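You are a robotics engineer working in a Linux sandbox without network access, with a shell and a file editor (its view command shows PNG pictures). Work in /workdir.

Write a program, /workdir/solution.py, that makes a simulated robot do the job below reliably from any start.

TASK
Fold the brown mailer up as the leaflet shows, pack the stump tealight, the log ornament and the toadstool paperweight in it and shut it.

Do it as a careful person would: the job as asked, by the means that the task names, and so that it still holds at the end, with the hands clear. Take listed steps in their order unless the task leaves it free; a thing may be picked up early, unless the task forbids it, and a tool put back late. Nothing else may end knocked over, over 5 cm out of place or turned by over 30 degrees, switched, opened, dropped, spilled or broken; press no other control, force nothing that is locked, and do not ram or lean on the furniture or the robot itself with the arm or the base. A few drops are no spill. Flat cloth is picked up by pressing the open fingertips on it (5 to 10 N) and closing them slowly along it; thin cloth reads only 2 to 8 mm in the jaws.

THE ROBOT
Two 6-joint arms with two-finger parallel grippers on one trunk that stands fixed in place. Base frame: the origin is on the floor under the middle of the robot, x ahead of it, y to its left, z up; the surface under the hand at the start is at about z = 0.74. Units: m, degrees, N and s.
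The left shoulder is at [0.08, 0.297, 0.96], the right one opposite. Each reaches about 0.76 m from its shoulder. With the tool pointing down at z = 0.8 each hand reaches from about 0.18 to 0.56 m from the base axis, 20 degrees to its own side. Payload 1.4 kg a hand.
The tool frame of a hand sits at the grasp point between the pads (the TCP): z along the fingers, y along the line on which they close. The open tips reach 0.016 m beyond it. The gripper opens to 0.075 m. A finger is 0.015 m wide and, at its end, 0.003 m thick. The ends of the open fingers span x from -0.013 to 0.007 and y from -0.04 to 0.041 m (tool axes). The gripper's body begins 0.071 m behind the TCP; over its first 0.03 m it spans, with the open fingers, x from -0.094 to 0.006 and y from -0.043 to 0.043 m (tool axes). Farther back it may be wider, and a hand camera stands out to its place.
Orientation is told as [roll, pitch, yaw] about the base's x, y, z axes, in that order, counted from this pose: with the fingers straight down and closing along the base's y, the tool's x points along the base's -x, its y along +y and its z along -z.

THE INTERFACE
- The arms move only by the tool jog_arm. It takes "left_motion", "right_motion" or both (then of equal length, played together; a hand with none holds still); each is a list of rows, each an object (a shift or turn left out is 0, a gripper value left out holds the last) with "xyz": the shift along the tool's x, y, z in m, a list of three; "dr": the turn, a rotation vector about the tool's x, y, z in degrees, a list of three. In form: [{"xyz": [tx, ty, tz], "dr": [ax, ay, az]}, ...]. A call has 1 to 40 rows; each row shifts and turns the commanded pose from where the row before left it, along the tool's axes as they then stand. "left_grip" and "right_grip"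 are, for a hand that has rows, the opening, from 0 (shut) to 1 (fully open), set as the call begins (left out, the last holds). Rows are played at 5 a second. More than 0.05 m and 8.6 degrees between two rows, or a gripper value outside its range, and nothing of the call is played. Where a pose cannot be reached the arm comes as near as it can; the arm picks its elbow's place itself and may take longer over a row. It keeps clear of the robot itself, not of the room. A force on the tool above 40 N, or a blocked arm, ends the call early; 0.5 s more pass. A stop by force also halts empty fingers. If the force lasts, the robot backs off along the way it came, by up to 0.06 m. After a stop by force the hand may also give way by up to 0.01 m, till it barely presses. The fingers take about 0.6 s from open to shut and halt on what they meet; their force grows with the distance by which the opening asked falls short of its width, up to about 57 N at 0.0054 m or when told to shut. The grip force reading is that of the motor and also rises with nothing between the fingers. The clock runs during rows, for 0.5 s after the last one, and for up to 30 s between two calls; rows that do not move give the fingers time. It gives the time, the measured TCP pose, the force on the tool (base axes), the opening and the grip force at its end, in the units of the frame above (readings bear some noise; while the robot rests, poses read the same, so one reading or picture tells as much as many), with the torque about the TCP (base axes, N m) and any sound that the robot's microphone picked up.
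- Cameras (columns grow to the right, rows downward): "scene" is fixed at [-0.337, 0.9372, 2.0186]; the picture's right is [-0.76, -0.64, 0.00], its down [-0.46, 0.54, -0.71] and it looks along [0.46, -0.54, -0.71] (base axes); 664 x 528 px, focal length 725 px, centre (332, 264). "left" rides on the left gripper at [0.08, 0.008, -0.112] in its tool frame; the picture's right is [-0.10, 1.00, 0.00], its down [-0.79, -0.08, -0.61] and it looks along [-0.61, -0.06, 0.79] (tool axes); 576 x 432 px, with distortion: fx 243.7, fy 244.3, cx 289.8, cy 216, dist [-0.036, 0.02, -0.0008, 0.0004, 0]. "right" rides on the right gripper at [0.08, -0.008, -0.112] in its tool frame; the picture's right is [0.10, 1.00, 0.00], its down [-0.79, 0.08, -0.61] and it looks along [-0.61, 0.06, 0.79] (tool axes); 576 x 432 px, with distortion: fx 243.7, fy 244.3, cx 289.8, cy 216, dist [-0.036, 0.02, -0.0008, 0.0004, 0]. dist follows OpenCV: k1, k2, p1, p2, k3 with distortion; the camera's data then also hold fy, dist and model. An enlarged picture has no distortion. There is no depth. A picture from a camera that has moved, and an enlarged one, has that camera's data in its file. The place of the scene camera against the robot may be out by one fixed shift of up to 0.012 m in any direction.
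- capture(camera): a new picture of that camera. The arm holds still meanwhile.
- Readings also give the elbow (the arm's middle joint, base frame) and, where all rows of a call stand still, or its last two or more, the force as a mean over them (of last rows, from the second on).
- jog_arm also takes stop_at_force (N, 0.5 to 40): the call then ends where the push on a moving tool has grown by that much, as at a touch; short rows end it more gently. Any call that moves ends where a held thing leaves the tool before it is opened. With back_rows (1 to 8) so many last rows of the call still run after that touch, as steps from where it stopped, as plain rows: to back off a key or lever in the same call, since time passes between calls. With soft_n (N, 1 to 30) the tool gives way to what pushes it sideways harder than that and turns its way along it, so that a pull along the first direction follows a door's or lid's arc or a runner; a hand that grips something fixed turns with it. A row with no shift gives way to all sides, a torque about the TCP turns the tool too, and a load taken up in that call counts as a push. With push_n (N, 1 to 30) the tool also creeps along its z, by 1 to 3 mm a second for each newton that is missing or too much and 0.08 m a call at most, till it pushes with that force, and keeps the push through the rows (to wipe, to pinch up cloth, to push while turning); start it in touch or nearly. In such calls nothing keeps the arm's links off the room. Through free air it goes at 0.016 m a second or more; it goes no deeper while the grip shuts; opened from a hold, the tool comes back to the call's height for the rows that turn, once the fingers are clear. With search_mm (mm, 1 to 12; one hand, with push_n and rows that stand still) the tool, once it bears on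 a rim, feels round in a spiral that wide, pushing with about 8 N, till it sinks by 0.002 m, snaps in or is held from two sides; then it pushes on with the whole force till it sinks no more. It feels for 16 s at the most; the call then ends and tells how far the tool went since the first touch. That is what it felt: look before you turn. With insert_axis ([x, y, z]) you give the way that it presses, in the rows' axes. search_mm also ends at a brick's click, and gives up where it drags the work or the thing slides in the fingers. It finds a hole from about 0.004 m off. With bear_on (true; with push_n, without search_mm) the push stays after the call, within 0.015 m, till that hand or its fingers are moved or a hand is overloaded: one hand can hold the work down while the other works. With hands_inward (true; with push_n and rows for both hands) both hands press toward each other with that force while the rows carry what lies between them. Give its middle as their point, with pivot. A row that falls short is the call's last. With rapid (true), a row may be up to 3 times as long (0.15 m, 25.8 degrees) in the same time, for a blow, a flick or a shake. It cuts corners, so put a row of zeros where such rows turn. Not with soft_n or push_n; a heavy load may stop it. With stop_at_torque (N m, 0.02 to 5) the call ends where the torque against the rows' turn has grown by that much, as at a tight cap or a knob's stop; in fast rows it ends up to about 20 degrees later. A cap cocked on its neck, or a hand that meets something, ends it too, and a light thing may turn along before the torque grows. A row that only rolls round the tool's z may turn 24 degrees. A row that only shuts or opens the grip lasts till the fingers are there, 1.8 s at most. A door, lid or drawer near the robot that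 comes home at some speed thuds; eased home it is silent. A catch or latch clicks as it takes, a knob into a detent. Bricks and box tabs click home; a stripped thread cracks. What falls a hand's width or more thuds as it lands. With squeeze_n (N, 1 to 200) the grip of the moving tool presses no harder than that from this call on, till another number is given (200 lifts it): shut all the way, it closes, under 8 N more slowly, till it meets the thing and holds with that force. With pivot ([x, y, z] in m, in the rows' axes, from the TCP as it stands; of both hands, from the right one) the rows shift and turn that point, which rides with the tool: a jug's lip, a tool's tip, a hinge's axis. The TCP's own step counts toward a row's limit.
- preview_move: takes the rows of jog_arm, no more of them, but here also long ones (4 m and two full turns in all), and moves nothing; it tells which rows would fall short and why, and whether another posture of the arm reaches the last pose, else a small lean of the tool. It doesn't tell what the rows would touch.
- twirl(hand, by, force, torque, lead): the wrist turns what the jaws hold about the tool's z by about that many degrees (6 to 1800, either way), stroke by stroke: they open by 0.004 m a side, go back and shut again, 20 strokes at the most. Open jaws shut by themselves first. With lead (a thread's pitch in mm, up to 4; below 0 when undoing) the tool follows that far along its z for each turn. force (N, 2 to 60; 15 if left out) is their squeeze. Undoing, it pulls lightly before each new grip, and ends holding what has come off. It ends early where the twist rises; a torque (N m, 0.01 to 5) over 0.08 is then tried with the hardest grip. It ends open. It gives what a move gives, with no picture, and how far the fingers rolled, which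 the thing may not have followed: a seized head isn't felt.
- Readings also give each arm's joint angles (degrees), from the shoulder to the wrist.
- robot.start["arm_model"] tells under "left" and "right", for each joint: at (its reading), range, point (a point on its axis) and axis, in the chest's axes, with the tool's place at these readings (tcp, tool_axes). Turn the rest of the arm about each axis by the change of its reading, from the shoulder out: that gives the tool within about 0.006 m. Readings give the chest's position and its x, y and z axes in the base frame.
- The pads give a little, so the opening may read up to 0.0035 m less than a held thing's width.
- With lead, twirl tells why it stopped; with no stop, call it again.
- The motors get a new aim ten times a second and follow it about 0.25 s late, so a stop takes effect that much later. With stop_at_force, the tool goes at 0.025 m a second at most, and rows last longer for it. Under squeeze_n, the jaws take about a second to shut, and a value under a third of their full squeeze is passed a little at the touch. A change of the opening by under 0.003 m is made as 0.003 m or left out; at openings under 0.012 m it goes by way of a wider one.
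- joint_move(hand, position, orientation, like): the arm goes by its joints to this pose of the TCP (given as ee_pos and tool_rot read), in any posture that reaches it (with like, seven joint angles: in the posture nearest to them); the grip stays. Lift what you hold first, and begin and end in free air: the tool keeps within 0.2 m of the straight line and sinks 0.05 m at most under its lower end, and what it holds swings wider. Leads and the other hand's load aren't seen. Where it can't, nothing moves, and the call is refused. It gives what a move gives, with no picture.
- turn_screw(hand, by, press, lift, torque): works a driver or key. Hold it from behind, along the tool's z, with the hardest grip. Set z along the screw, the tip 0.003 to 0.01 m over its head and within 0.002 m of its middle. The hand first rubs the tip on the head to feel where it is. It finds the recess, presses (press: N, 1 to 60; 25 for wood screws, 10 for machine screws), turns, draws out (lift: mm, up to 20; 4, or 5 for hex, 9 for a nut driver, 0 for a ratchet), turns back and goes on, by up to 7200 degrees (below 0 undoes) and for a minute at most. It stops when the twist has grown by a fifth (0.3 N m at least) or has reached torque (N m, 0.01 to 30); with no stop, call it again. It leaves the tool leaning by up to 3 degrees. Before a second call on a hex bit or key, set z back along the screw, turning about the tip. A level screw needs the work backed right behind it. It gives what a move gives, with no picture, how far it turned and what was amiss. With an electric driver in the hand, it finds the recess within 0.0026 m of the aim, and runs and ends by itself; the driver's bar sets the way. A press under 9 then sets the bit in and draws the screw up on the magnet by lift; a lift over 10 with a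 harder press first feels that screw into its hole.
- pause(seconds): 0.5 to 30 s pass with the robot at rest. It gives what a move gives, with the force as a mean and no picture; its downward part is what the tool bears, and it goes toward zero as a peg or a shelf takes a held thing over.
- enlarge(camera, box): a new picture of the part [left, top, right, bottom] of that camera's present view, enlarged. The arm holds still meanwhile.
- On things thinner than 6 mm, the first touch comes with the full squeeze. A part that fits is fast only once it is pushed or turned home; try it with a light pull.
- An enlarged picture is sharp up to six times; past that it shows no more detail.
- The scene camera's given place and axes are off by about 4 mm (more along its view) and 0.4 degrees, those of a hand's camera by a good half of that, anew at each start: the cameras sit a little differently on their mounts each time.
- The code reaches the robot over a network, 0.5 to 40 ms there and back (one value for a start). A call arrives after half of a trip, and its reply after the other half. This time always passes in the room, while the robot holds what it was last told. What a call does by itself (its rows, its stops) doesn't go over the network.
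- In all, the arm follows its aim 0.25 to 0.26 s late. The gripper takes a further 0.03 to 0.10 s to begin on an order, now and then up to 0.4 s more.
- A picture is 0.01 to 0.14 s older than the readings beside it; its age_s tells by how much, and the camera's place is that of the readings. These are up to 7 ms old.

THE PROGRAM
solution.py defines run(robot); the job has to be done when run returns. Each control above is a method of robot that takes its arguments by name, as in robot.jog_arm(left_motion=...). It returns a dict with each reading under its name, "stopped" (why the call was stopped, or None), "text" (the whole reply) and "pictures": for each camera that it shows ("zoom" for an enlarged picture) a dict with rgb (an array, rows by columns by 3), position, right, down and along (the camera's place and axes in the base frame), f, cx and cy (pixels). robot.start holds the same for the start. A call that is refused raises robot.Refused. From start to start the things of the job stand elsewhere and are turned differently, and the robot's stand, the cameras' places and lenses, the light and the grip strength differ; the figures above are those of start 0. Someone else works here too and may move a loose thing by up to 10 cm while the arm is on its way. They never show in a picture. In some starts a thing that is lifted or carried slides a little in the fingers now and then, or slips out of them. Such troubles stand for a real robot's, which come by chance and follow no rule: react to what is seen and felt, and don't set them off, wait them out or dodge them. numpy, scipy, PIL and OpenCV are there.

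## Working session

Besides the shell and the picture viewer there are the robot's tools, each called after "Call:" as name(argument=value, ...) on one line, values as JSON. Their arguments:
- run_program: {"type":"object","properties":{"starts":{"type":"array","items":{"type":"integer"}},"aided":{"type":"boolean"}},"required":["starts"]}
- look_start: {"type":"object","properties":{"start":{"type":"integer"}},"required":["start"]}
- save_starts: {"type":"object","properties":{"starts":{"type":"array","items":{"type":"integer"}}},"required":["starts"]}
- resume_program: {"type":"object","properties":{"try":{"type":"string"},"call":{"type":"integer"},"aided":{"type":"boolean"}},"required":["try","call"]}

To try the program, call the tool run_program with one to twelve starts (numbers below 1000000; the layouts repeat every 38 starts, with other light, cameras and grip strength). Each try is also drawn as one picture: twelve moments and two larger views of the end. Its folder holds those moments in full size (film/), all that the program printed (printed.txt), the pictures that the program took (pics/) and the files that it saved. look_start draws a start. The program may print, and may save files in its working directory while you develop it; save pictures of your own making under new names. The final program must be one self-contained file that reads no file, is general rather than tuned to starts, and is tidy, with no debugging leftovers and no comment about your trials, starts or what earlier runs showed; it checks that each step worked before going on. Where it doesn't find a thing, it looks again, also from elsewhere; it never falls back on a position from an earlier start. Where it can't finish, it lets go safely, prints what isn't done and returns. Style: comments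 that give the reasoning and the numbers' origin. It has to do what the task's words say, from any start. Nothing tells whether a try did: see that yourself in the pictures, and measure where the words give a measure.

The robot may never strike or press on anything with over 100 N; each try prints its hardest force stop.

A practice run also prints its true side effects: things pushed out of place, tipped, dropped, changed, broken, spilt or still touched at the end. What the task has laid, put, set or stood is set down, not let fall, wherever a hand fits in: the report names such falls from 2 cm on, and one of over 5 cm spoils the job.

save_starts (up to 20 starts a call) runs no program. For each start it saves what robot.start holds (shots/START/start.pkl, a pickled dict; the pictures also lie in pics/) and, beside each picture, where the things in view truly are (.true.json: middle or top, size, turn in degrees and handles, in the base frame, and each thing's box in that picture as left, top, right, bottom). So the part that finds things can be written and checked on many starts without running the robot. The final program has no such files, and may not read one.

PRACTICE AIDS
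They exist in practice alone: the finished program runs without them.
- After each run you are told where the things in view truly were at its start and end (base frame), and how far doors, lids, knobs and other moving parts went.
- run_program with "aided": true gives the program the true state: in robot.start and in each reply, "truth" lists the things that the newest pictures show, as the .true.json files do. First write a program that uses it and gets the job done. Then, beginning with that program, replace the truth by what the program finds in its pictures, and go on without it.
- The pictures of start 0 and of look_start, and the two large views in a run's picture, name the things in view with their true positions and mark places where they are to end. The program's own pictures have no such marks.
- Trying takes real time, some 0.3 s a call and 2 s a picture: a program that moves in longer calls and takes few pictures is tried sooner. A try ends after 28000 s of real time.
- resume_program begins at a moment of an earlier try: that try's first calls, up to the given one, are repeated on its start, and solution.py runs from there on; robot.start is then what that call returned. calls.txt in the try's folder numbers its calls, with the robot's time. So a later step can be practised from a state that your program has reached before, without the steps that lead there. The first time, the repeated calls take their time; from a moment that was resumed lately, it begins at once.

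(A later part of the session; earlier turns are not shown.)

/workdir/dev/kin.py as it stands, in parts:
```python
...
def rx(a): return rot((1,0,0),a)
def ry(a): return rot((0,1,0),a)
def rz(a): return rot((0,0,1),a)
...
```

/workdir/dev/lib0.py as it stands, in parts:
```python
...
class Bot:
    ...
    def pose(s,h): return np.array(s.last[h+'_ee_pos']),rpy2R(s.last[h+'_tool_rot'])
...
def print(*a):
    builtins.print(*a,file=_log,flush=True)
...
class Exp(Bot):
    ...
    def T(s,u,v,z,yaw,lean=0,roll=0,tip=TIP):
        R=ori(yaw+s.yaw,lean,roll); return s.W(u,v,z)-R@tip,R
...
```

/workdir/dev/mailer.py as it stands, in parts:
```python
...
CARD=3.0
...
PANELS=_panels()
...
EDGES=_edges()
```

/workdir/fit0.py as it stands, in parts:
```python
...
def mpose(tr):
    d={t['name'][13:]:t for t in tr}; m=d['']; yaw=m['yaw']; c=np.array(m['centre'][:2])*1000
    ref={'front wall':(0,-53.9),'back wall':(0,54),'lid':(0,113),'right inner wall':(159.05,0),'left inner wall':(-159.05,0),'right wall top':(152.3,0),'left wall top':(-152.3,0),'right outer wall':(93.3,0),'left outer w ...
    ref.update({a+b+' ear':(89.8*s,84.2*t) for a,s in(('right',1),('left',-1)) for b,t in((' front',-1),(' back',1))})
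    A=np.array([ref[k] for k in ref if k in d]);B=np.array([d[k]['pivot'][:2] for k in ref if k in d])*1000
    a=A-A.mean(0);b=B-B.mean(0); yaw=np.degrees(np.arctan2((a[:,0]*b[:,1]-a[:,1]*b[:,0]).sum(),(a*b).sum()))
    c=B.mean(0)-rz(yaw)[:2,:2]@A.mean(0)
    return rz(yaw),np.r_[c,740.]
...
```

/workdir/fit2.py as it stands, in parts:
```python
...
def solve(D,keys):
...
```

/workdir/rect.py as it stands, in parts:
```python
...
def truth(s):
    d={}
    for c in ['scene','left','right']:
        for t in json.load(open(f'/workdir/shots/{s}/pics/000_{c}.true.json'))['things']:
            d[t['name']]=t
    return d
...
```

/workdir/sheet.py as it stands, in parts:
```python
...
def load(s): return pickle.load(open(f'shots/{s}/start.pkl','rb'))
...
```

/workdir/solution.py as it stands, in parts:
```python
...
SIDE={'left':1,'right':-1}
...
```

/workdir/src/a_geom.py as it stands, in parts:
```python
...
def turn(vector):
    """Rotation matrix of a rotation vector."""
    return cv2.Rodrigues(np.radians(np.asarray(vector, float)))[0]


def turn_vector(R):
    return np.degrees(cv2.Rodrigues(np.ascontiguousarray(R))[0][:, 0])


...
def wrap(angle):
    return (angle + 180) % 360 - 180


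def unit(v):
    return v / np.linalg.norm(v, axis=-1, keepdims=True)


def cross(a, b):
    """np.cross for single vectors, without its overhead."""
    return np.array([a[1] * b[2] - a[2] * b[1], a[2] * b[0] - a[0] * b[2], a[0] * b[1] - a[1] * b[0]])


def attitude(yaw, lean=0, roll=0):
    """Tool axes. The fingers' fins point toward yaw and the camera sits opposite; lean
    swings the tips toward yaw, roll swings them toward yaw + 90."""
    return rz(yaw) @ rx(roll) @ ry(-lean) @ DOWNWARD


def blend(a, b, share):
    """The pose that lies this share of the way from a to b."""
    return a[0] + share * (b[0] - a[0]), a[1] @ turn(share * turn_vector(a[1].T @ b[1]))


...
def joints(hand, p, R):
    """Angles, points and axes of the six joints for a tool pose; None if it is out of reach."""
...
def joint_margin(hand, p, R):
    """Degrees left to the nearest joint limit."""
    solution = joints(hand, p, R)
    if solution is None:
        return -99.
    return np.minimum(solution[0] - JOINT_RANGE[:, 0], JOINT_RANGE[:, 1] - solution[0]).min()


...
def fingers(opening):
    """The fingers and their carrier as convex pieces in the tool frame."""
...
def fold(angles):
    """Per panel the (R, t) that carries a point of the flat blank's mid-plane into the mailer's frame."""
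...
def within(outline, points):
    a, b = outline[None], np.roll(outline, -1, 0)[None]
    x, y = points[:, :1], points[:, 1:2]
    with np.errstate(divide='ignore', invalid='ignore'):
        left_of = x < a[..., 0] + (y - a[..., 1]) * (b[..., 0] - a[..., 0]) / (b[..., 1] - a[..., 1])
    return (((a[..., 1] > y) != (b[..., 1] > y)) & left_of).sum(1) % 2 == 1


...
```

```bash
cd /workdir && cat > src/b_belief.py <<'E'


# ------------------------------------------------- what is known of the errors

def tool_reading(reply, hand):
    roll, pitch, yaw = reply[hand + '_tool_rot']
    return np.array(reply[hand + '_ee_pos']) * 1000, rz(yaw) @ ry(pitch) @ rx(roll) @ DOWNWARD


def hinge_twist(point, axis):
    """(w, v) such that a point X moves by w x X + v for each degree about this axis."""
    return np.radians(np.r_[axis, cross(point, axis)])


class Belief:
    """A Gaussian over the arms' and cameras' errors, the mailer's place and its crease angles.

    The hands lie several degrees off their readings, mostly through offsets of the joints and
    flex under the arm's weight. Every picture of the mailer, whose shape is known, measures that."""

    def __init__(self):
        terms = [('scene', 0, [5, 5, 7, .5, .5, .5]),           # shift and turn, as the cameras are specified
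                 ('jitter', 0, [1] * 6),                        # what is left over, anew for each picture
                 ('mailer', 0, [300, 300, 180]),
                 ('creases', 0, [.2] * len(CREASES))]
        for hand in HANDS:
            terms += [(hand + ' offset', 0, [3] * 6),
                      (hand + ' flex', [0, .05, 0, .55, .75, 2], [.01, .1, .1, .3, .3, 1]),     # degrees per N m
                      (hand + ' foot', [0, 0, 0, 0, -.6, 0], [9, 7, 5, .4, .4, .01]),
                      (hand + ' mount', 0, [1.5, 1.5, 2.5, .2, .2, .2])]
        self.at, means, spreads = {}, [], []
        for name, mean, spread in terms:
            self.at[name] = slice(len(means), len(means) + len(spread))
            means += list(np.broadcast_to(mean, len(spread)))
            spreads += spread
        self.x, self.P = np.array(means, float), np.diag(np.square(spreads))

    def index(self, crease):
        return self.at['creases'].start + CREASES.index(crease)

    def reset(self, where, mean, spread):
        """Forget these terms and start them anew."""
        where = np.atleast_1d(np.arange(len(self.x))[where])
        self.P[where, :] = self.P[:, where] = 0
        self.x[where], self.P[where, where] = mean, np.square(spread)

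    def loosen(self, where, spread):
        where = np.atleast_1d(np.arange(len(self.x))[where])
        self.P[where, where] += np.square(spread)

    def angles(self, x=None):
        return dict(zip(CREASES, (self.x if x is None else x)[self.at['creases']]))

    def frame(self, x=None):
        """The mailer's (R, t) in the base frame."""
        cx, cy, yaw = (self.x if x is None else x)[self.at['mailer']]
        return rz(yaw), np.array([cx, cy, TABLE])

    def arm_error(self, hand, p, R, x):
        """The rigid motion (Q, t) from the read to the true hand, and its twists by the terms."""
        twists = np.zeros((len(x), 6))
        solution = joints(hand, p, R)
        if solution is None:
            return np.eye(3), np.zeros(3), twists
        _, points, axes = solution
        # The links' weights in N, where they act, and the last joint that carries each.
        weights = ((14.4, points[1:3].mean(0), 1), (9.6, points[2:4].mean(0), 2), (4.6, points[3:5].mean(0), 3),
                   (3.9, points[4], 4), (7.4, p + R @ [-40, 0, -100], 5))
        foot = x[self.at[hand + ' foot']]
        Q = turn(foot[3:])
        t = points[0] - Q @ points[0] + foot[:3]
        twists[self.at[hand + ' foot']] = np.r_[np.eye(6)[3:], [hinge_twist(points[0], a) for a in np.eye(3)]]
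        for j, (offset, flex) in enumerate(zip(x[self.at[hand + ' offset']], x[self.at[hand + ' flex']])):
            torque = sum(-w * cross(c - points[j], UP) @ axes[j] for w, c, last in weights if last >= j) / 1000
            twist = hinge_twist(Q @ points[j] + t, Q @ axes[j])
            twists[self.at[hand + ' offset'].start + j] = twist
            twists[self.at[hand + ' flex'].start + j] = twist * torque
            step = turn(axes[j] * (offset + flex * torque))
            Q, t = Q @ step, t + Q @ (points[j] - step @ points[j])
        return Q, t, twists

    def true_pose(self, hand, p, R):
        Q, t, _ = self.arm_error(hand, p, R, self.x)
        return Q @ p + t, Q @ R

    def read_pose(self, hand, p, R):
        """The reading at which the hand truly has this pose."""
        guess = p, R
        for _ in range(4):
            Q, t, _ = self.arm_error(hand, *guess, self.x)
            guess = Q.T @ (p - t), Q.T @ R
        return guess

    def camera(self, view, x):
        """The true place and axes of a view's camera, and their twists by the terms."""
        if view.name == 'scene':
            Q, t, twists = np.eye(3), np.zeros(3), np.zeros((len(x), 6))
        else:
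            Q, t, twists = self.arm_error(view.name, *view.tool, x)
        c, R = Q @ view.position + t, Q @ view.axes
        for term in ('scene' if view.name == 'scene' else view.name + ' mount', 'jitter'):
            error = x[self.at[term]]
            c, R = c + R @ error[:3], R @ turn(error[3:])
            twists[self.at[term]] = np.r_[np.c_[np.zeros((3, 3)), R.T], [hinge_twist(c, a) for a in R.T]]
        return c, R, twists

    def panels(self, x):
        """Per panel its (R, t) in the base frame and its twists by the terms."""
        M, origin = self.frame(x)
        twists = np.zeros((len(x), 6))
        twists[self.at['mailer']] = [*np.eye(6)[3:5], hinge_twist(origin, UP)]
        placed = {}
        for name, (R, t) in fold(self.angles(x)).items():
            R, t = M @ R, M @ t + origin
            parent, point, axis, _ = PANELS[name]
            if parent:
                twists = placed[parent][2].copy()
                twists[self.index(name)] = hinge_twist(R @ point + t, R @ axis)
            placed[name] = R, t, twists
        return placed
E
cat > src/c_vision.py <<'E'


# -------------------------------------------------------------------- pictures

class View:
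    """One picture with its camera's data."""

    def __init__(self, name, picture, reply):
        self.name, self.rgb = name, picture['rgb']
        self.height, self.width = self.rgb.shape[:2]
        self.focal = np.array([picture['f'], picture.get('fy', picture['f'])])
        self.centre = np.array([picture['cx'], picture['cy']])
        self.distortion = picture.get('dist', (0, 0, 0, 0))
        self.position = np.array(picture['position']) * 1000
        U, _, V = np.linalg.svd(np.stack([picture['right'], picture['down'], picture['along']], 1))
        self.axes = U @ V
        # Card is brown. Red less blue is linear in the light, so it places an edge without bias;
        # their ratio ignores shadows, so it tells regions apart.
        colour = self.rgb.astype(np.float32)
        self.warmth = colour[..., 0] - colour[..., 2]
        smooth = cv2.GaussianBlur(colour, (0, 0), 1.5) + 4
        self.hue = np.log(smooth[..., 0] / smooth[..., 2])
        self.hidden = np.zeros((self.height, self.width), np.uint8)
        if name != 'scene':
            self.tool = p, R = tool_reading(reply, name)
            for piece in fingers(reply[name + '_width'] * 1000):
                self.hide(piece @ R.T + p, self.position, self.axes, 4)

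    def pixels(self, local):
        """Pixels of points given in the camera's axes."""
        depth = np.maximum(local[..., 2], 10)
        x, y = local[..., 0] / depth, local[..., 1] / depth
        k1, k2, p1, p2 = self.distortion[:4]
        r2 = np.minimum(x * x + y * y, 4)
        gain = 1 + k1 * r2 + k2 * r2 * r2
        bent = [x * gain + 2 * p1 * x * y + p2 * (r2 + 2 * x * x), y * gain + p1 * (r2 + 2 * y * y) + 2 * p2 * x * y]
        return np.stack(bent, -1) * self.focal + self.centre

    def hide(self, piece, c, R, margin):
        """Mark the pixels that a convex piece covers, widened by a margin in mm."""
        local = (piece - c) @ R
        if local[:, 2].max() > 10:
            hull = cv2.convexHull(self.pixels(local).clip(-9000, 9000).astype(np.int32))
            cv2.fillConvexPoly(self.hidden, hull, 1)
            cv2.polylines(self.hidden, [hull], True, 1, 1 + int(2 * margin * self.focal[0] / max(local[:, 2].max(), 100)))

    def shows(self, uv):
        """Which pixels lie in the picture and are not covered by the robot."""
        inside = (uv > 3).all(-1) & (uv[..., 0] < self.width - 4) & (uv[..., 1] < self.height - 4)
        return inside & (self.lookup(self.hidden, uv) == 0)

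    def lookup(self, image, uv):
        return image[(uv[..., 1] + .5).astype(int).clip(0, self.height - 1),
                     (uv[..., 0] + .5).astype(int).clip(0, self.width - 1)]


def card_hits(placed, c, points, skip):
    """Along the rays from c through the points (at 1), the nearest hit on a panel other than skip."""
    nearest = np.full(len(points), np.inf)
    for name, (R, t, _) in placed.items():
        eye, rays = (c - t) @ R, (points - c) @ R
        with np.errstate(divide='ignore', invalid='ignore'):
            reach = -eye[2] / rays[:, 2]
        outline = PANELS[name][3]
        spot = eye[:2] + np.nan_to_num(reach, posinf=0, neginf=0)[:, None] * rays[:, :2]
        hit = (reach > 0) & (skip != name) & (spot > outline.min(0)).all(1) & (spot < outline.max(0)).all(1)
        hit[hit] = within(outline, spot[hit])
        nearest[hit] = np.minimum(nearest[hit], reach[hit])
    return nearest


class Outline:
    """The mailer's edges as a view should show them, given the terms x."""

    def __init__(self, belief, view, x):
        c, axes, camera_twists = belief.camera(view, x)
        placed = belief.panels(x)
        points, normals, tangents, names = [], [], [], []
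        for name, (R, t, _) in placed.items():
            p, n = EDGES[name]
            facing = UP * np.sign((c - t) @ R[:, 2])        # take the rim of the face that is seen
            points.append((p + facing * CARD / 2) @ R.T + t)
            normals.append(n @ R.T)
            tangents.append(np.cross(n, UP) @ R.T)
            names += [name] * len(p)
        points, normals, tangents = map(np.concatenate, (points, normals, tangents))
        names = np.array(names)
        local = (points - c) @ axes
        uv = view.pixels(local)
        seen = view.shows(uv) & (local[:, 2] > 20)
        behind = np.full(len(points), np.inf)
        behind[seen] = card_hits(placed, c, points[seen] + 1.5 * normals[seen], names[seen])
        gap = (behind - 1) * np.linalg.norm(local, axis=1)
        seen &= gap > -1
        points, normals, tangents, local = points[seen], normals[seen], tangents[seen], local[seen]
        self.uv, self.names = uv[seen], names[seen]
        self.on_card = np.isfinite(behind[seen])
        self.along = unit(view.pixels(local + tangents @ axes) - self.uv)
        self.out = self.along @ [[0, -1], [1, 0]]
        self.out *= np.sign(((view.pixels(local + normals @ axes) - self.uv) * self.out).sum(1))[:, None]
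        # Where the dark cut face is turned to the camera, the picture darkens outward whatever lies behind.
        self.either_way = self.on_card & ((unit(c - points) * normals).sum(1) < .25)
        # Pixels by which each point moves for a unit of each term.
        self.shift = np.zeros((len(points), 2, len(x)))
        for k in (0, 1):
            slope = np.stack([view.pixels(local + .5 * a)[:, k] - view.pixels(local - .5 * a)[:, k] for a in axes], 1)
            wrench = np.c_[np.cross(points, slope), slope]
            for name, (*_, twists) in placed.items():
                mine = self.names == name
                self.shift[mine, k] = wrench[mine] @ (twists - camera_twists).T
        self.slope = np.einsum('ik,ikn->in', self.out, self.shift)

    def spread(self, P):
        """How far the edges may lie from their expected place, in pixels."""
        return np.sqrt(((self.slope @ P) * self.slope).sum(1))

    def search(self, view, reach):
        """Offsets of the edges found across the outline within reach pixels, and their weights."""
        image = cv2.GaussianBlur(view.warmth, (0, 0), max(.7, reach / 10))
        steps = np.arange(-reach, reach + .1, .5)
        spots = self.uv[:, None] + self.out[:, None] * steps[None, :, None]
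        profile = sum(map_coordinates(image, (spots + k * self.along[:, None]).T[::-1], order=1, mode='nearest').T
                      for k in (-1.5, 0, 1.5))
        drop = -gaussian_filter1d(profile, 1.2, axis=1, order=1)
        drop[self.either_way] = abs(drop[self.either_way])
        rows = np.arange(len(drop))
        best = np.argmax(drop * np.exp(-.5 * (steps / reach) ** 2), 1).clip(1, len(steps) - 2)
        before, peak, after = (drop[rows, best + k] for k in (-1, 0, 1))
        offset = steps[best] + .5 * np.clip(.5 * (before - after) / np.minimum(before - 2 * peak + after, -1e-6), -1, 1)
        strong = max(np.percentile(peak, 70), 1e-3) * np.where(self.on_card, .4, .8)
        return offset, np.clip(peak / strong, 0, 1) ** 2


def lock_on(belief, view, x, rng):
    """Find the outline roughly: try guesses drawn from the belief and narrow down on the best."""
    P = belief.P
    for _ in range(8):
        outline = Outline(belief, view, x)
        free = np.flatnonzero(~outline.on_card)[::2]
        if len(free) < 15:
            break
        band = np.percentile(outline.spread(P), 70)
        if band < 2:
            break
        values, vectors = np.linalg.eigh(P)
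        guesses = rng.standard_normal((1200, len(x))) @ (vectors * np.sqrt(values.clip(0))).T
        guesses[0] = 0
        uv = outline.uv[free] + (guesses @ outline.shift[free].reshape(-1, len(x)).T).reshape(len(guesses), -1, 2)
        step = outline.out[free] * np.clip(band / 2, 3, 14)
        contrast = view.lookup(view.hue, uv - step) - view.lookup(view.hue, uv + step)
        score = (np.clip(contrast / .6, -1, 1) * view.shows(uv)).sum(1)
        best = guesses[np.argsort(-score)[:40]]
        # Keep only what moves the outline, so that unseen terms stay at their means.
        J = outline.slope[free]
        gain = np.linalg.solve(np.linalg.inv(belief.P) + J.T @ J / len(free) * 25, J.T @ J / len(free) * 25)
        x = belief.x + gain @ (x + best[:10].mean(0) - belief.x)
        P = .6 * np.cov(best.T) + .12 * P
    return x


def fit_outline(belief, view, x, reaches):
    """Iterated Kalman update on the outline's edges. Returns the terms, their covariance, the
    outline and for each of its points how well the picture bears it out (0 to 1)."""
    prior = np.linalg.inv(belief.P)
    for reach in reaches:
        outline = Outline(belief, view, x)
        if len(outline.uv) < 20:
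            return None
        offset, strength = outline.search(view, reach)
        J, step = outline.slope, np.zeros(len(x))
        tolerance = max(.7, reach / 5)
        for _ in range(6):
            support = strength / (1 + ((offset - J @ step) / (1.5 * tolerance)) ** 2) ** 2
            weight = support / (1.2 * tolerance) ** 2
            information = prior + J.T @ (J * weight[:, None])
            step = np.linalg.solve(information, J.T @ (weight * offset) + prior @ (belief.x - x))
        x = x + step
    return x, np.linalg.inv(information), outline, support


def table_map(belief, view, image, grid, z=TABLE):
    """An image as it falls on a level plane, sampled at the grid's (x, y), and where it is seen."""
    c, R, _ = belief.camera(view, belief.x)
    local = (np.dstack([grid, np.full(grid.shape[:2], z)]) - c) @ R
    uv = view.pixels(local).astype(np.float32)
    return cv2.remap(image, uv[..., 0], uv[..., 1], cv2.INTER_LINEAR), view.shows(uv) & (local[..., 2] > 20)


def find_blank(belief, view):
    """The flat blank's (x, y, yaw) and the share of its outline that the view bears out."""
    cell, half = 4., 72
    grid = np.stack(np.meshgrid(np.arange(-100, 960, cell), np.arange(-640, 680, cell), indexing='ij'), -1)
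    hue, seen = table_map(belief, view, view.hue, grid, TABLE + CARD)
    points, normals = (np.concatenate([edges[k] for edges in EDGES.values()])[:, :2] for k in (0, 1))
    free = ~np.any([within(panel[3], points + 8 * normals) for panel in PANELS.values()], 0)
    points, normals = points[free][::2], normals[free][::2]
    # Contrast across the outline for 24 directions, so that trying a place is a sum of shifted maps.
    contrast = []
    for direction in range(0, 360, 15):
        dx, dy = round(2 * cos(direction)), round(2 * sin(direction))
        inner, outer = (np.roll(hue, (s * dx, s * dy), (0, 1)) for s in (1, -1))
        contrast.append(np.clip((inner - outer) / .6, -1, 1) * seen)
    rows, columns = hue.shape[0] - 2 * half, hue.shape[1] - 2 * half
    best = (-1, None)
    for yaw in range(-180, 180, 3):
        R = rz(yaw)[:2, :2]
        corners = np.round(points @ R.T / cell).astype(int) + half
        turned = normals @ R.T
        directions = np.round(np.degrees(np.arctan2(turned[:, 1], turned[:, 0])) / 15).astype(int) % 24
        score = sum(contrast[d][i:i + rows, j:j + columns] for (i, j), d in zip(corners.clip(0, 2 * half), directions))
        i, j = np.unravel_index(score.argmax(), score.shape)
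        best = max(best, (score[i, j] / len(points), (*grid[i + half, j + half], yaw)))
    return best[1], best[0]
E
cat > t_find.py <<'E'
import pickle,time,sys
for f in('a_geom','b_belief','c_vision'): exec(open(f'src/{f}.py').read())
from rect import truth
from fit0 import mpose
np.set_printoptions(precision=2,suppress=True,linewidth=200)
for s in range(38):
    S=pickle.load(open(f'shots/{s}/start.pkl','rb')); b=Belief(); t=time.time()
    v=View('scene',S['pictures']['scene'],S); p,sc=find_blank(b,v); M,c=mpose(truth(s).values()); yaw=np.degrees(np.arctan2(M[1,0],M[0,0]))
    print(s,'%.2f'%sc,np.round([p[0]-c[0],p[1]-c[1],wrap(p[2]-yaw)]),np.round([*c[:2],yaw]),end=' | ' if s%2==0 else '\n')
print(time.time()-t, {tuple(np.round(pickle.load(open(f'shots/{s}/start.pkl','rb'))['chest position'],3)) for s in range(38)})
E
python3 t_find.py
```

```text
0 0.75 [-0. -5. -0.] [444. 121. -66.] | 1 0.76 [16. -6.  0.] [ 456.   78. -111.]
2 0.90 [-8. 16.  0.] [540. -48. 108.] | 3 0.91 [9. 4. 1.] [ 379. -120. -118.]
4 0.53 [13. -1.  0.] [323.  85. -30.] | 5 0.80 [ 1. -3. -1.] [ 431.   27. -107.]
6 0.46 [ 17. -20.  -1.] [ 319. -148.  -53.] | 7 0.41 [-11.   1.  -2.] [ 275.  159. -118.]
8 0.90 [3. 1. 0.] [365.  35. -84.] | 9 0.73 [ 10. -10.   2.] [ 374.   22. -131.]
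10 0.60 [-7. -1.  1.] [ 339.  117. -109.] | 11 0.96 [-1.  3.  0.] [405. 141. -96.]
12 0.51 [ 19. -14.  -1.] [417. -58.  55.] | 13 0.58 [13. -8.  1.] [343.  92. -70.]
14 0.65 [-12.  -8.  -1.] [548.  44.  70.] | 15 0.86 [-7.  7.  0.] [ 475.  193. -102.]
16 0.83 [13. -2. -2.] [ 343.  -22. -115.] | 17 0.75 [ 5. -7.  1.] [407. 131. 176.]
18 0.86 [ 0. -1. -1.] [336.  93. -68.] | 19 0.70 [-7. -3. -0.] [323. -65. -18.]
20 0.83 [-17.   1.  -0.] [405.  87. -84.] | 21 0.82 [ -3. -12.  -0.] [ 415.   24. -123.]
22 0.79 [ 5.  4. -1.] [ 407.    4. -101.] | 23 0.93 [ 6. 13.  0.] [426.  35. 129.]
24 0.72 [7. 1. 1.] [289.  87. -91.] | 25 0.76 [-3.  4. -1.] [375.  24. -74.]
26 0.93 [ -1. -14.   1.] [385.  50. -97.] | 27 0.70 [-2.  2. -1.] [350. 102. -80.]
28 0.82 [-9.  2. -0.] [481.  62. -60.] | 29 0.72 [-13.   4.  -1.] [401. -56. -80.]
30 0.55 [-19.  -3.  -1.] [455.  11. -68.] | 31 0.69 [12.  5. -1.] [568. -49. 106.]
32 0.23 [-147.   29. -132.] [447.  39.  24.] | 33 0.89 [ -6. -11.   1.] [298. -93. -82.]
34 0.58 [ -6. -11.   1.] [386. -25.  74.] | 35 0.73 [-8. -5. -1.] [392.  73. -35.]
36 0.84 [-9.  7. -1.] [ 349.  -83. -101.] | 37 0.89 [-0.  1. -1.] [ 472.  135. -149.]
0.13498711585998535 {(np.float64(0.0), np.float64(-0.0), np.float64(0.96))}
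```

```bash
cd /workdir && cat > src/d_motion.py <<'E'


# ---------------------------------------------------------------------- motion

class Failed(Exception):
    """A step that could not be done."""


class Rig:
    """The robot, commanded in true poses."""

    def __init__(self, robot):
        self.robot, self.reply = robot, robot.start
        self.belief = Belief()
        self.rng = np.random.default_rng(0)
        self.command = {hand: tool_reading(self.reply, hand) for hand in HANDS}    # the robot keeps this between calls
        self.goal = {hand: self.pose(hand) for hand in HANDS}
        self.trim = {hand: np.zeros(3) for hand in HANDS}

    def pose(self, hand):
        return self.belief.true_pose(hand, *tool_reading(self.reply, hand))

    def force(self, hand):
        return np.array(self.reply.get(hand + '_mean force', self.reply[hand + '_contact_force']))

    def opening(self, hand):
        return self.reply[hand + '_width'] * 1000

    def move(self, paths, step=40, swing=8, grip=None, rest=0, **options):
        """Take the hands through their lists of poses, in step with each other. step and swing are the
        mm and degrees of a row, which lasts 0.2 s; grip gives openings in mm. False if it was stopped."""
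        grip = grip or {}
        hands = [hand for hand in HANDS if hand in paths or hand in grip]
        dense = {hand: [self.goal[hand]] for hand in hands}
        for k in range(max([len(path) for path in paths.values()], default=0)):
            legs = {hand: (dense[hand][-1], paths[hand][k] if k < len(paths.get(hand, ())) else dense[hand][-1])
                    for hand in hands}
            count = max(max(np.linalg.norm(b[0] - a[0]) / step, np.linalg.norm(turn_vector(a[1].T @ b[1])) / swing)
                        for a, b in legs.values())
            count = max(1, int(np.ceil(count - .01)))
            for hand, (a, b) in legs.items():
                dense[hand] += [blend(a, b, (i + 1) / count) for i in range(count)]
        rows = {}
        for hand in hands:
            rows[hand] = self.rows(hand, dense[hand], hand in paths) + [{'xyz': [0, 0, 0]}] * rest
            rows[hand] = rows[hand] or [{'xyz': [0, 0, 0]}]
        for first in range(0, len(rows[hands[0]]), 40):
            call = {hand + '_motion': rows[hand][first:first + 40] for hand in hands}
            call.update({hand + '_grip': width / 75 for hand, width in grip.items()})
            self.reply = self.robot.jog_arm(**call, **options)
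            if self.reply['stopped']:
                for hand in hands:
                    self.resync(hand)
                return False
        return True

    def rows(self, hand, poses, moving):
        """Rows through the poses after the first. What the belief has changed since the last call,
        and with it the reading that belongs to the first pose, is spread over them."""
        if not moving:
            return [{'xyz': [0, 0, 0]}] * (len(poses) - 1)
        readings = [self.belief.read_pose(hand, p + self.trim[hand], R) for p, R in poses]
        p, R = self.command[hand]
        shift, twist = p - readings[0][0], turn_vector(R @ readings[0][1].T)
        rows = []
        for k, (q, Q) in enumerate(readings[1:], 1):
            left = max(0, 1 - k / min(len(poses) - 1, 6))
            q, Q = q + left * shift, turn(left * twist) @ Q
            move, spin = R.T @ (q - p), turn_vector(R.T @ Q)
            # A row may not exceed 50 mm or 8.6 degrees; what is cut off goes into the next.
            move, spin = move * min(1, 49 / (np.linalg.norm(move) + 1e-9)), spin * min(1, 8.55 / (np.linalg.norm(spin) + 1e-9))
            rows.append({'xyz': (move / 1000).tolist(), 'dr': spin.tolist()})
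            p, R = p + R @ move, R @ turn(spin)
        self.command[hand], self.goal[hand] = (p, R), poses[-1]
        return rows

    def resync(self, hand):
        """After a stop the robot's commanded pose is where the hand stands."""
        self.command[hand], self.goal[hand] = tool_reading(self.reply, hand), self.pose(hand)
        self.trim[hand] = np.zeros(3)

    def settle(self, hands, tolerance=1.):
        """Joint friction leaves a hand up to 4 mm off; in free air, aim that much farther."""
        for _ in range(3):
            miss = {hand: self.goal[hand][0] - self.pose(hand)[0] for hand in hands}
            off = [hand for hand in hands if np.linalg.norm(miss[hand]) > tolerance]
            if not off:
                return
            self.move({hand: [(self.goal[hand][0], self.goal[hand][1])] for hand in off})
            for hand in off:
                self.trim[hand] = (self.trim[hand] + self.goal[hand][0] - self.pose(hand)[0]).clip(-6, 6)
            self.move({hand: [self.goal[hand]] for hand in off})

    def look(self, camera, box=None):
        if box is None:
            picture = self.robot.capture(camera=camera)['pictures'][camera]
        else:
            picture = self.robot.enlarge(camera=camera, box=box)['pictures']['zoom']
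        return View(camera, picture, self.reply)

    def scene_box(self, centre, radius):
        """The part of the scene picture that holds a ball around centre."""
        view = View('scene', self.robot.start['pictures']['scene'], self.reply)
        c, R, _ = self.belief.camera(view, self.belief.x)
        local = (centre - c) @ R
        half = np.minimum(view.focal[0] * radius / local[2] * np.array([view.width / view.height, 1]), view.centre)
        middle = np.clip(view.pixels(local), half, 2 * view.centre - half)
        return [int(k) for k in (*(middle - half), *(middle + half))]

    def observe(self, view, jitter=1., need=.45):
        """Update the belief from a view, if that bears out enough of the outline. Returns that share."""
        belief = self.belief
        belief.reset(belief.at['jitter'], 0, jitter * np.array([.3, .3, .3, .07, .07, .07]) * (.2 if view.name == 'scene' else 1))
        x = lock_on(belief, view, belief.x.copy(), self.rng)
        fit = fit_outline(belief, view, x, (10, 7, 5, 4, 3, 3))
        if fit is None:
            return 0
        x, P, outline, support = fit
        share = np.mean(support > .2)
        self.last_fit = outline, support, belief.x.copy(), x
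        if share >= need:
            belief.x, belief.P = x, P
        return share

    def place(self, point, R=None):
        """A point, or a pose, of the mailer's frame in the base frame."""
        M, origin = self.belief.frame()
        point = M @ np.asarray(point, float) + origin
        return point if R is None else (point, M @ R)
E
cat > dev/x0.py <<'E'


# ---- development helpers
import builtins, pickle, time
np.set_printoptions(precision=1, suppress=True, linewidth=200)
_log = open('log.txt', 'w')
def log(*a): builtins.print(*a, file=_log, flush=True)
TN = {'front wall': 'front', 'back wall': 'back', 'lid': 'lid', 'tuck flap': 'tuck'}
for _a, _e in (('right', '+'), ('left', '-')):
    TN.update({_a + ' front ear': 'front ear' + _e, _a + ' back ear': 'back ear' + _e, _a + ' outer wall': 'outer' + _e, _a + ' wall top': 'top' + _e, _a + ' inner wall': 'inner' + _e, _a + ' wing': 'wing' + _e, _a + ' lid wing': 'wing' + _e})
def true_angles(r):
    return {TN.get(t['name'][13:], t['name']): t['now'] for t in r.get('truth', []) if 'now' in t}
def true_mailer(r):
    for t in r.get('truth', []):
        if t['name'] == 'brown mailer': return np.array([t['centre'][0] * 1000, t['centre'][1] * 1000, t['yaw'], t['tilt'], t['centre'][2]*1000])
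TIP = np.array([0, 0, 16.])
class Lab(Rig):
    n = 0
    def T(s, u, v, z, yaw, lean=0, roll=0, tip=TIP):
        R = attitude(yaw, lean, roll)
        return s.place(np.array([u, v, z]) - R @ tip, R)
    def local(s, pose, tip=TIP):
        M, o = s.belief.frame(); return M.T @ (pose[0] + pose[1] @ tip - o)
    def mv(s, tag, left=None, right=None, tips={}, **kw):
        paths = {h: w for h, w in (('left', left), ('right', right)) if w is not None}
        for h, w in paths.items():
            m = min(joint_margin(h, *p) for p in w)
            if m < 3: log('MARGIN', h, m)
        ok = s.move(paths, **{'rest': 2, **kw}); s.say(tag, paths, tips); return ok
    def say(s, tag, hands=(), tips={}):
        r = s.reply; o = ['%.0fs' % r['time'], tag]; M, _ = s.belief.frame()
        for h in hands:
            t = tips.get(h, TIP); o += [h[0], s.local(s.goal[h], t).round(), s.local(s.pose(h), t), 'F', (M.T @ s.force(h)).round()]
        o += [{k: round(v) for k, v in true_angles(r).items() if abs(v) > 1.5}, true_mailer(r)]
        if r['stopped']: o += ['STOP', r['stopped']]
        o += [l for l in r['text'].split('\n') if 'sound' in l or 'click' in l or 'short' in l]
        log(*o)
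    def shot(s, u=0, v=0, z=20, radius=130):
        return s.look('scene', s.scene_box(s.place((u, v, z)), radius))
    def keep(s, view, tag=''):
        s.n += 1
        pickle.dump(dict(view={k: v for k, v in view.__dict__.items() if k not in ('warmth', 'hue')}, x=s.belief.x, P=s.belief.P, reply={k: v for k, v in s.reply.items() if k != 'pictures'}, tag=tag), open('view%03d.pkl' % s.n, 'wb'))
    def calibrate(s):
        b = s.belief
        s.move({h: [(np.array([300, 400 * SIDE[h], 950.]), attitude(-20 * SIDE[h]))] for h in HANDS}, grip={'left': 0, 'right': 0})
        view = s.look('scene'); p, sc = find_blank(b, view)
        b.reset(b.at['mailer'], p, [12, 12, 2]); log('blank', np.array(p), sc, s.observe(view), s.observe(s.shot(0, 70, 0, 230)), true_mailer(s.reply))
        c = s.place((0, 40, 0))
        for dx, dy, z, yaw, lean, roll in ((-30, 130, 130, 45, -15, 0), (40, 140, 70, 95, 0, -20), (-20, 130, 60, 80, 25, 15), (-70, 110, 70, 30, 25, -25), (-60, 90, 70, -15, 0, 25), (30, 110, 60, 10, -10, -10)):
            s.move({h: [(c + [dx, dy * SIDE[h], z], attitude(-yaw * SIDE[h], lean, -roll * SIDE[h]))] for h in HANDS})
            o = []
            for h in HANDS:
                a = s.pose(h); sh = s.observe(s.look(h)); o += [h[0], '%.2f' % sh, s.pose(h)[0] - a[0], 'miss', np.array(s.reply[h + '_ee_pos']) * 1000 - s.command[h][0]]
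            log('cal', *o)
        log('mailer', b.x[b.at['mailer']], true_mailer(s.reply))
E
cat > dev/x1.py <<'E'
def run(robot):
    s = Lab(robot); s.calibrate(); T = s.T
    y = true_mailer(robot.start)[1]
    # yaw in the mailer frame: 0 = fins toward +u, 90 = toward the lid
    if y < 10:      # side wall
        A = np.array([0, -12.5, 16]); tips = {'right': A}
        def arc(th, r, roll=20): return T(93.3 + r * cos(th), 0, 1.5 + r * sin(th), 90, 0, roll, A)
        s.mv('up', [T(-40, 0, 80, 20, 20)], [T(228, 0, 80, 90, 0, 20, A)], grip={'right': 25})
        s.mv('down', [T(-40, 0, 10, 20, 20), T(-40, 0, -12, 20, 20)], [T(228, 0, 10, 90, 0, 20, A), T(228, 0, -2, 90, 0, 20, A)], tips)
        s.look('scene')
        s.mv('in', None, [T(203, 0, -2, 90, 0, 20, A)], tips, step=7)
        s.mv('lift', None, [arc(t, 112) for t in (5, 10, 15, 20)], tips, step=8); s.shot(140, 0)
        s.mv('lift', None, [arc(t, 114) for t in (30, 40, 50)], tips, step=12); s.shot(140, 0)
        s.mv('off', None, [arc(50, 150), arc(10, 150)], tips)
        for th in (60, 75, 90, 105, 120):
            s.mv('push%d' % th, None, [arc(3, 130, 40), arc(6, 50, 40)] + [arc(t, 48, 40) for t in range(30, th + 1, 15)], tips, step=20, grip={'right': 25})
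            s.shot(120, 0, 40)
            s.mv('back', None, [arc(t, 48, 40) for t in range(th, 15, -15)] + [arc(5, 130, 40)], tips, step=25)
    else:           # front wall
        A = np.array([0, 12.5, 16]); tips = {'right': A}
        def arc(th, r, roll=-20, u=25): return T(u, -54 - r * cos(th), 1.5 + r * sin(th), 180, 20, roll, A)
        s.mv('up', [T(-25, 40, 80, 10, 30, -15)], [T(120, -122, 80, 150, 20, -20, A)], grip={'right': 25})
        s.mv('up', [T(25, 40, 80, 10, 30, -15)], [T(25, -122, 80, 180, 20, -20, A)], tips)
        s.mv('down', [T(25, 40, 10, 10, 30, -15), T(25, 40, -12, 10, 30, -15)], [T(25, -122, 10, 180, 20, -20, A), T(25, -122, -2, 180, 20, -20, A)], tips)
        s.look('scene')
        s.mv('in', None, [T(25, -99, -2, 180, 20, -20, A)], tips, step=7)
        s.mv('lift', None, [arc(t, 46) for t in (10, 20, 30, 40)], tips, step=8); s.shot(0, -80)
        s.mv('lift', None, [arc(t, 48) for t in (50, 60)], tips, step=8); s.shot(0, -80)
        s.mv('off', None, [arc(60, 80), arc(30, 90)], tips)
        for th in (75, 90, 105, 120, 135):
            s.mv('push%d' % th, None, [arc(5, 75, -35), arc(8, 50, -35)] + [arc(t, 48, -35) for t in range(30, th + 1, 15)], tips, step=15)
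            s.shot(0, -70)
            s.mv('back', None, [arc(t, 48, -35) for t in range(th, 15, -15)] + [arc(15, 75, -35)], tips, step=25)
    s.reply = robot.pause(seconds=8); s.say('wait')
E
cat > build.sh <<'E'
#!/bin/bash
# usage: build.sh devfile...   (no argument: the final program)
cd /workdir; cat src/*.py > solution.py; if [ $# -gt 0 ]; then cat dev/x0.py >> solution.py; for f in "$@"; do cat dev/$f.py >> solution.py; done; fi; python3 -m py_compile solution.py
E
chmod +x build.sh; ./build.sh x1
python3 - <<'E'
import pickle,numpy as np,cv2,sys
sys.path.insert(0,'/workdir')
for f in('a_geom','b_belief','c_vision'): exec(open(f'/workdir/src/{f}.py').read())
ims=[]
for s in (22,20,26,25,5,11,21,28):
    S=pickle.load(open(f'/workdir/shots/{s}/start.pkl','rb')); b=Belief(); v=View('scene',S['pictures']['scene'],S)
    g=np.stack(np.meshgrid(np.arange(800,100,-2.),np.arange(450,-350,-2.),indexing='ij'),-1)
    im=(255*(table_map(b,v,v.rgb,g)[0]/255)**.6).astype(np.uint8); cv2.putText(im,str(s),(5,20),0,.7,(255,255,0),2); ims.append(im)
cv2.imwrite('/workdir/v/a.png',np.vstack([np.hstack(ims[:4]),np.hstack(ims[4:])])[:,:,::-1])
E
```

```text
(no output)
```

View /workdir/v/a.png

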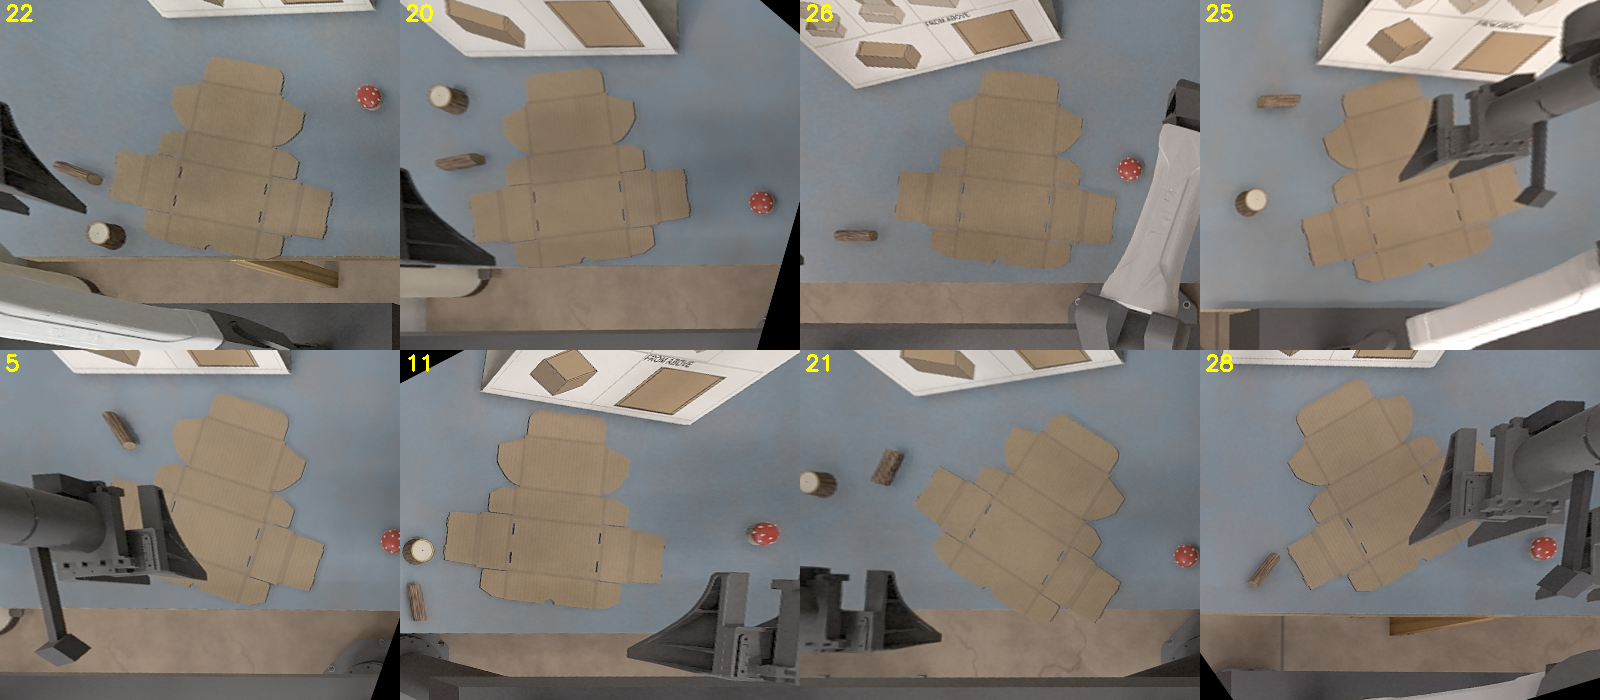

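Call:
run_program(starts=[22,25], aided=true)

```text
start 22: the program ran to its end; ended at 68 s after 46 calls; force stops 1, the hardest at 40 N; side effects: mailer is still touched; picture: runs/011_start22/film.png
truly, at the start (base frame, m): brown mailer middle [0.407, 0.004, 0.741], turned -101.0 degrees; stump tealight middle [0.324, 0.222, 0.75], turned 47.0 degrees; brown mailer inside top [0.411, 0.003, 0.743], turned -101.0 degrees; log ornament middle [0.447, 0.277, 0.75], turned -112.0 degrees; toadstool paperweight middle [0.598, -0.297, 0.75], turned -25.0 degrees; brown mailer left front ear middle [0.348, 0.131, 0.741], turned to -0.0 degrees (shut 90.0, open 0.0); brown mailer right front ear middle [0.304, -0.092, 0.741], turned to -0.0 degrees (shut 90.0, open 0.0); brown mailer front wall middle [0.325, 0.02, 0.741], turned to 0.0 degrees (shut 90.0, open 0.0); brown mailer left outer wall middle [0.43, 0.125, 0.741], turned to -0.0 degrees (shut 90.0, open 0.0); brown mailer left wall top middle [0.437, 0.157, 0.741], turned to 0.0 degrees (shut 90.0, open 0.0); brown mailer left inner wall middle [0.443, 0.189, 0.741], turned to 0.0 degrees (shut 90.0, open 0.0); brown mailer right outer wall middle [0.383, -0.117, 0.741], turned to -0.0 degrees (shut 90.0, open 0.0); brown mailer right wall top middle [0.377, -0.149, 0.741], turned to 0.0 degrees (shut 90.0, open 0.0); brown mailer right inner wall middle [0.371, -0.181, 0.741], turned to 0.0 degrees (shut 90.0, open 0.0); brown mailer left back ear middle [0.509, 0.1, 0.741], turned to 0.0 degrees (shut 90.0, open 0.0); brown mailer right back ear middle [0.466, -0.123, 0.741], turned to 0.0 degrees (shut 90.0, open 0.0)
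truly, at the end (base frame, m): brown mailer middle [0.421, 0.034, 0.741], turned -103.0 degrees; stump tealight middle [0.324, 0.222, 0.75], turned 47.0 degrees; brown mailer inside top [0.425, 0.033, 0.743], turned -103.0 degrees; log ornament middle [0.45, 0.289, 0.75], turned -106.0 degrees; toadstool paperweight middle [0.598, -0.297, 0.75], turned -25.0 degrees; brown mailer front wall middle [0.34, 0.053, 0.742], turned to 0.2 degrees (shut 90.0, open 0.0); brown mailer right inner wall middle [0.378, -0.149, 0.742], turned to -0.0 degrees (shut 90.0, open 0.0); brown mailer right wall top middle [0.386, -0.118, 0.742], turned to -0.0 degrees (shut 90.0, open 0.0); brown mailer back wall middle [0.503, 0.015, 0.741], turned to -0.0 degrees (shut 90.0, open 0.0); brown mailer left outer wall middle [0.449, 0.154, 0.742], turned to 0.1 degrees (shut 90.0, open 0.0); brown mailer left front ear middle [0.367, 0.163, 0.742], turned to 0.0 degrees (shut 90.0, open 0.0); brown mailer right outer wall middle [0.393, -0.086, 0.742], turned to 0.0 degrees (shut 90.0, open 0.0); brown mailer right front ear middle [0.315, -0.058, 0.742], turned to 0.0 degrees (shut 90.0, open 0.0); brown mailer left wall top middle [0.457, 0.186, 0.742], turned to 0.0 degrees (shut 90.0, open 0.0); brown mailer left back ear middle [0.527, 0.126, 0.742], turned to 0.3 degrees (shut 90.0, open 0.0); brown mailer right back ear middle [0.475, -0.096, 0.742], turned to 0.3 degrees (shut 90.0, open 0.0)
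truly, parts that move: brown mailer left front ear turns from 90 (shut) to 0 (open) degrees: -0 at the start, -0 to -0 on the way, 0 at the end; brown mailer right front ear turns from 90 (shut) to 0 (open) degrees: -0 at the start, -0 to -0 on the way, 0 at the end; brown mailer front wall turns from 90 (shut) to 0 (open) degrees: 0 at the start, 0 to 0.3 on the way, 0.2 at the end; brown mailer left outer wall turns from 90 (shut) to 0 (open) degrees: -0 at the start, -0 to 0.1 on the way, 0.1 at the end; brown mailer left wall top turns from 90 (shut) to 0 (open) degrees: 0 at the start, 0 to 0 on the way, 0 at the end; brown mailer left inner wall turns from 90 (shut) to 0 (open) degrees: 0 at the start, 0 to 0 on the way, -0 at the end; brown mailer right outer wall turns from 90 (shut) to 0 (open) degrees: -0 at the start, -0 to 3.5 on the way, 0 at the end; brown mailer right wall top turns from 90 (shut) to 0 (open) degrees: 0 at the start, 0 to 5.2 on the way, -0 at the end

start 25: the program ran to its end; ended at 64 s after 47 calls; force stops 0; side effects: none; picture: runs/011_start25/film.png
truly, at the start (base frame, m): brown mailer middle [0.375, 0.024, 0.741], turned -74.0 degrees; stump tealight middle [0.395, 0.351, 0.75], turned 171.0 degrees; brown mailer inside top [0.379, 0.025, 0.743], turned -74.0 degrees; log ornament middle [0.594, 0.3, 0.75], turned 91.0 degrees; toadstool paperweight middle [0.539, -0.203, 0.75], turned -149.0 degrees; brown mailer left inner wall middle [0.325, 0.205, 0.741], turned to 0.0 degrees (shut 90.0, open 0.0); brown mailer left wall top middle [0.333, 0.174, 0.741], turned to 0.0 degrees (shut 90.0, open 0.0); brown mailer left outer wall middle [0.342, 0.142, 0.741], turned to -0.0 degrees (shut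 90.0, open 0.0); brown mailer left back ear middle [0.424, 0.155, 0.741], turned to 0.0 degrees (shut 90.0, open 0.0); brown mailer left front ear middle [0.265, 0.111, 0.741], turned to -0.0 degrees (shut 90.0, open 0.0); brown mailer left lid wing middle [0.507, 0.168, 0.741], turned to 0.0 degrees (shut 90.0, open 0.0); brown mailer back wall middle [0.456, 0.046, 0.741], turned to -0.0 degrees (shut 90.0, open 0.0); brown mailer lid middle [0.534, 0.068, 0.741], turned to -0.0 degrees (shut 90.0, open 0.0); brown mailer front wall middle [0.295, 0.002, 0.741], turned to -0.0 degrees (shut 90.0, open 0.0); resin scale middle [0.38, -0.72, 0.887], turned -90.0 degrees; brown mailer tuck flap middle [0.61, 0.089, 0.741], turned to -0.0 degrees (shut 90.0, open 0.0)
truly, at the end (base frame, m): brown mailer middle [0.375, 0.024, 0.741], turned -74.0 degrees; stump tealight middle [0.395, 0.351, 0.75], turned 171.0 degrees; brown mailer inside top [0.379, 0.025, 0.743], turned -74.0 degrees; log ornament middle [0.594, 0.3, 0.75], turned 91.0 degrees; brown mailer right back ear middle [0.485, -0.064, 0.741], turned to 0.0 degrees (shut 90.0, open 0.0); brown mailer back wall middle [0.456, 0.046, 0.741], turned to -0.0 degrees (shut 90.0, open 0.0); brown mailer right outer wall middle [0.408, -0.095, 0.741], turned to -0.0 degrees (shut 90.0, open 0.0); brown mailer right lid wing middle [0.563, -0.031, 0.741], turned to 0.0 degrees (shut 90.0, open 0.0); brown mailer lid middle [0.534, 0.068, 0.741], turned to -0.0 degrees (shut 90.0, open 0.0); brown mailer right wall top middle [0.417, -0.126, 0.741], turned to 0.0 degrees (shut 90.0, open 0.0); brown mailer right inner wall middle [0.425, -0.157, 0.741], turned to 0.0 degrees (shut 90.0, open 0.0); brown mailer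 right front ear middle [0.326, -0.108, 0.741], turned to -0.0 degrees (shut 90.0, open 0.0); brown mailer front wall middle [0.295, 0.002, 0.741], turned to -0.0 degrees (shut 90.0, open 0.0); brown mailer left front ear middle [0.265, 0.111, 0.741], turned to -0.0 degrees (shut 90.0, open 0.0); brown mailer left back ear middle [0.424, 0.155, 0.741], turned to 0.0 degrees (shut 90.0, open 0.0); brown mailer left outer wall middle [0.342, 0.142, 0.741], turned to -0.0 degrees (shut 90.0, open 0.0)
truly, parts that move: brown mailer left inner wall turns from 90 (shut) to 0 (open) degrees: 0 at the start, 0 to 0 on the way, 0 at the end; brown mailer left wall top turns from 90 (shut) to 0 (open) degrees: 0 at the start, 0 to 0 on the way, 0 at the end; brown mailer left outer wall turns from 90 (shut) to 0 (open) degrees: -0 at the start, -0 to -0 on the way, -0 at the end; brown mailer left back ear turns from 90 (shut) to 0 (open) degrees: 0 at the start, 0 to 0 on the way, 0 at the end; brown mailer left front ear turns from 90 (shut) to 0 (open) degrees: -0 at the start, -0 to -0 on the way, -0 at the end; brown mailer left lid wing turns from 90 (shut) to 0 (open) degrees: 0 at the start, 0 to 0 on the way, 0 at the end; brown mailer back wall turns from 90 (shut) to 0 (open) degrees: -0 at the start, -0 to -0 on the way, -0 at the end; brown mailer lid turns from 90 (shut) to 0 (open) degrees: -0 at the start, -0 to -0 on the way, -0 at the end
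```

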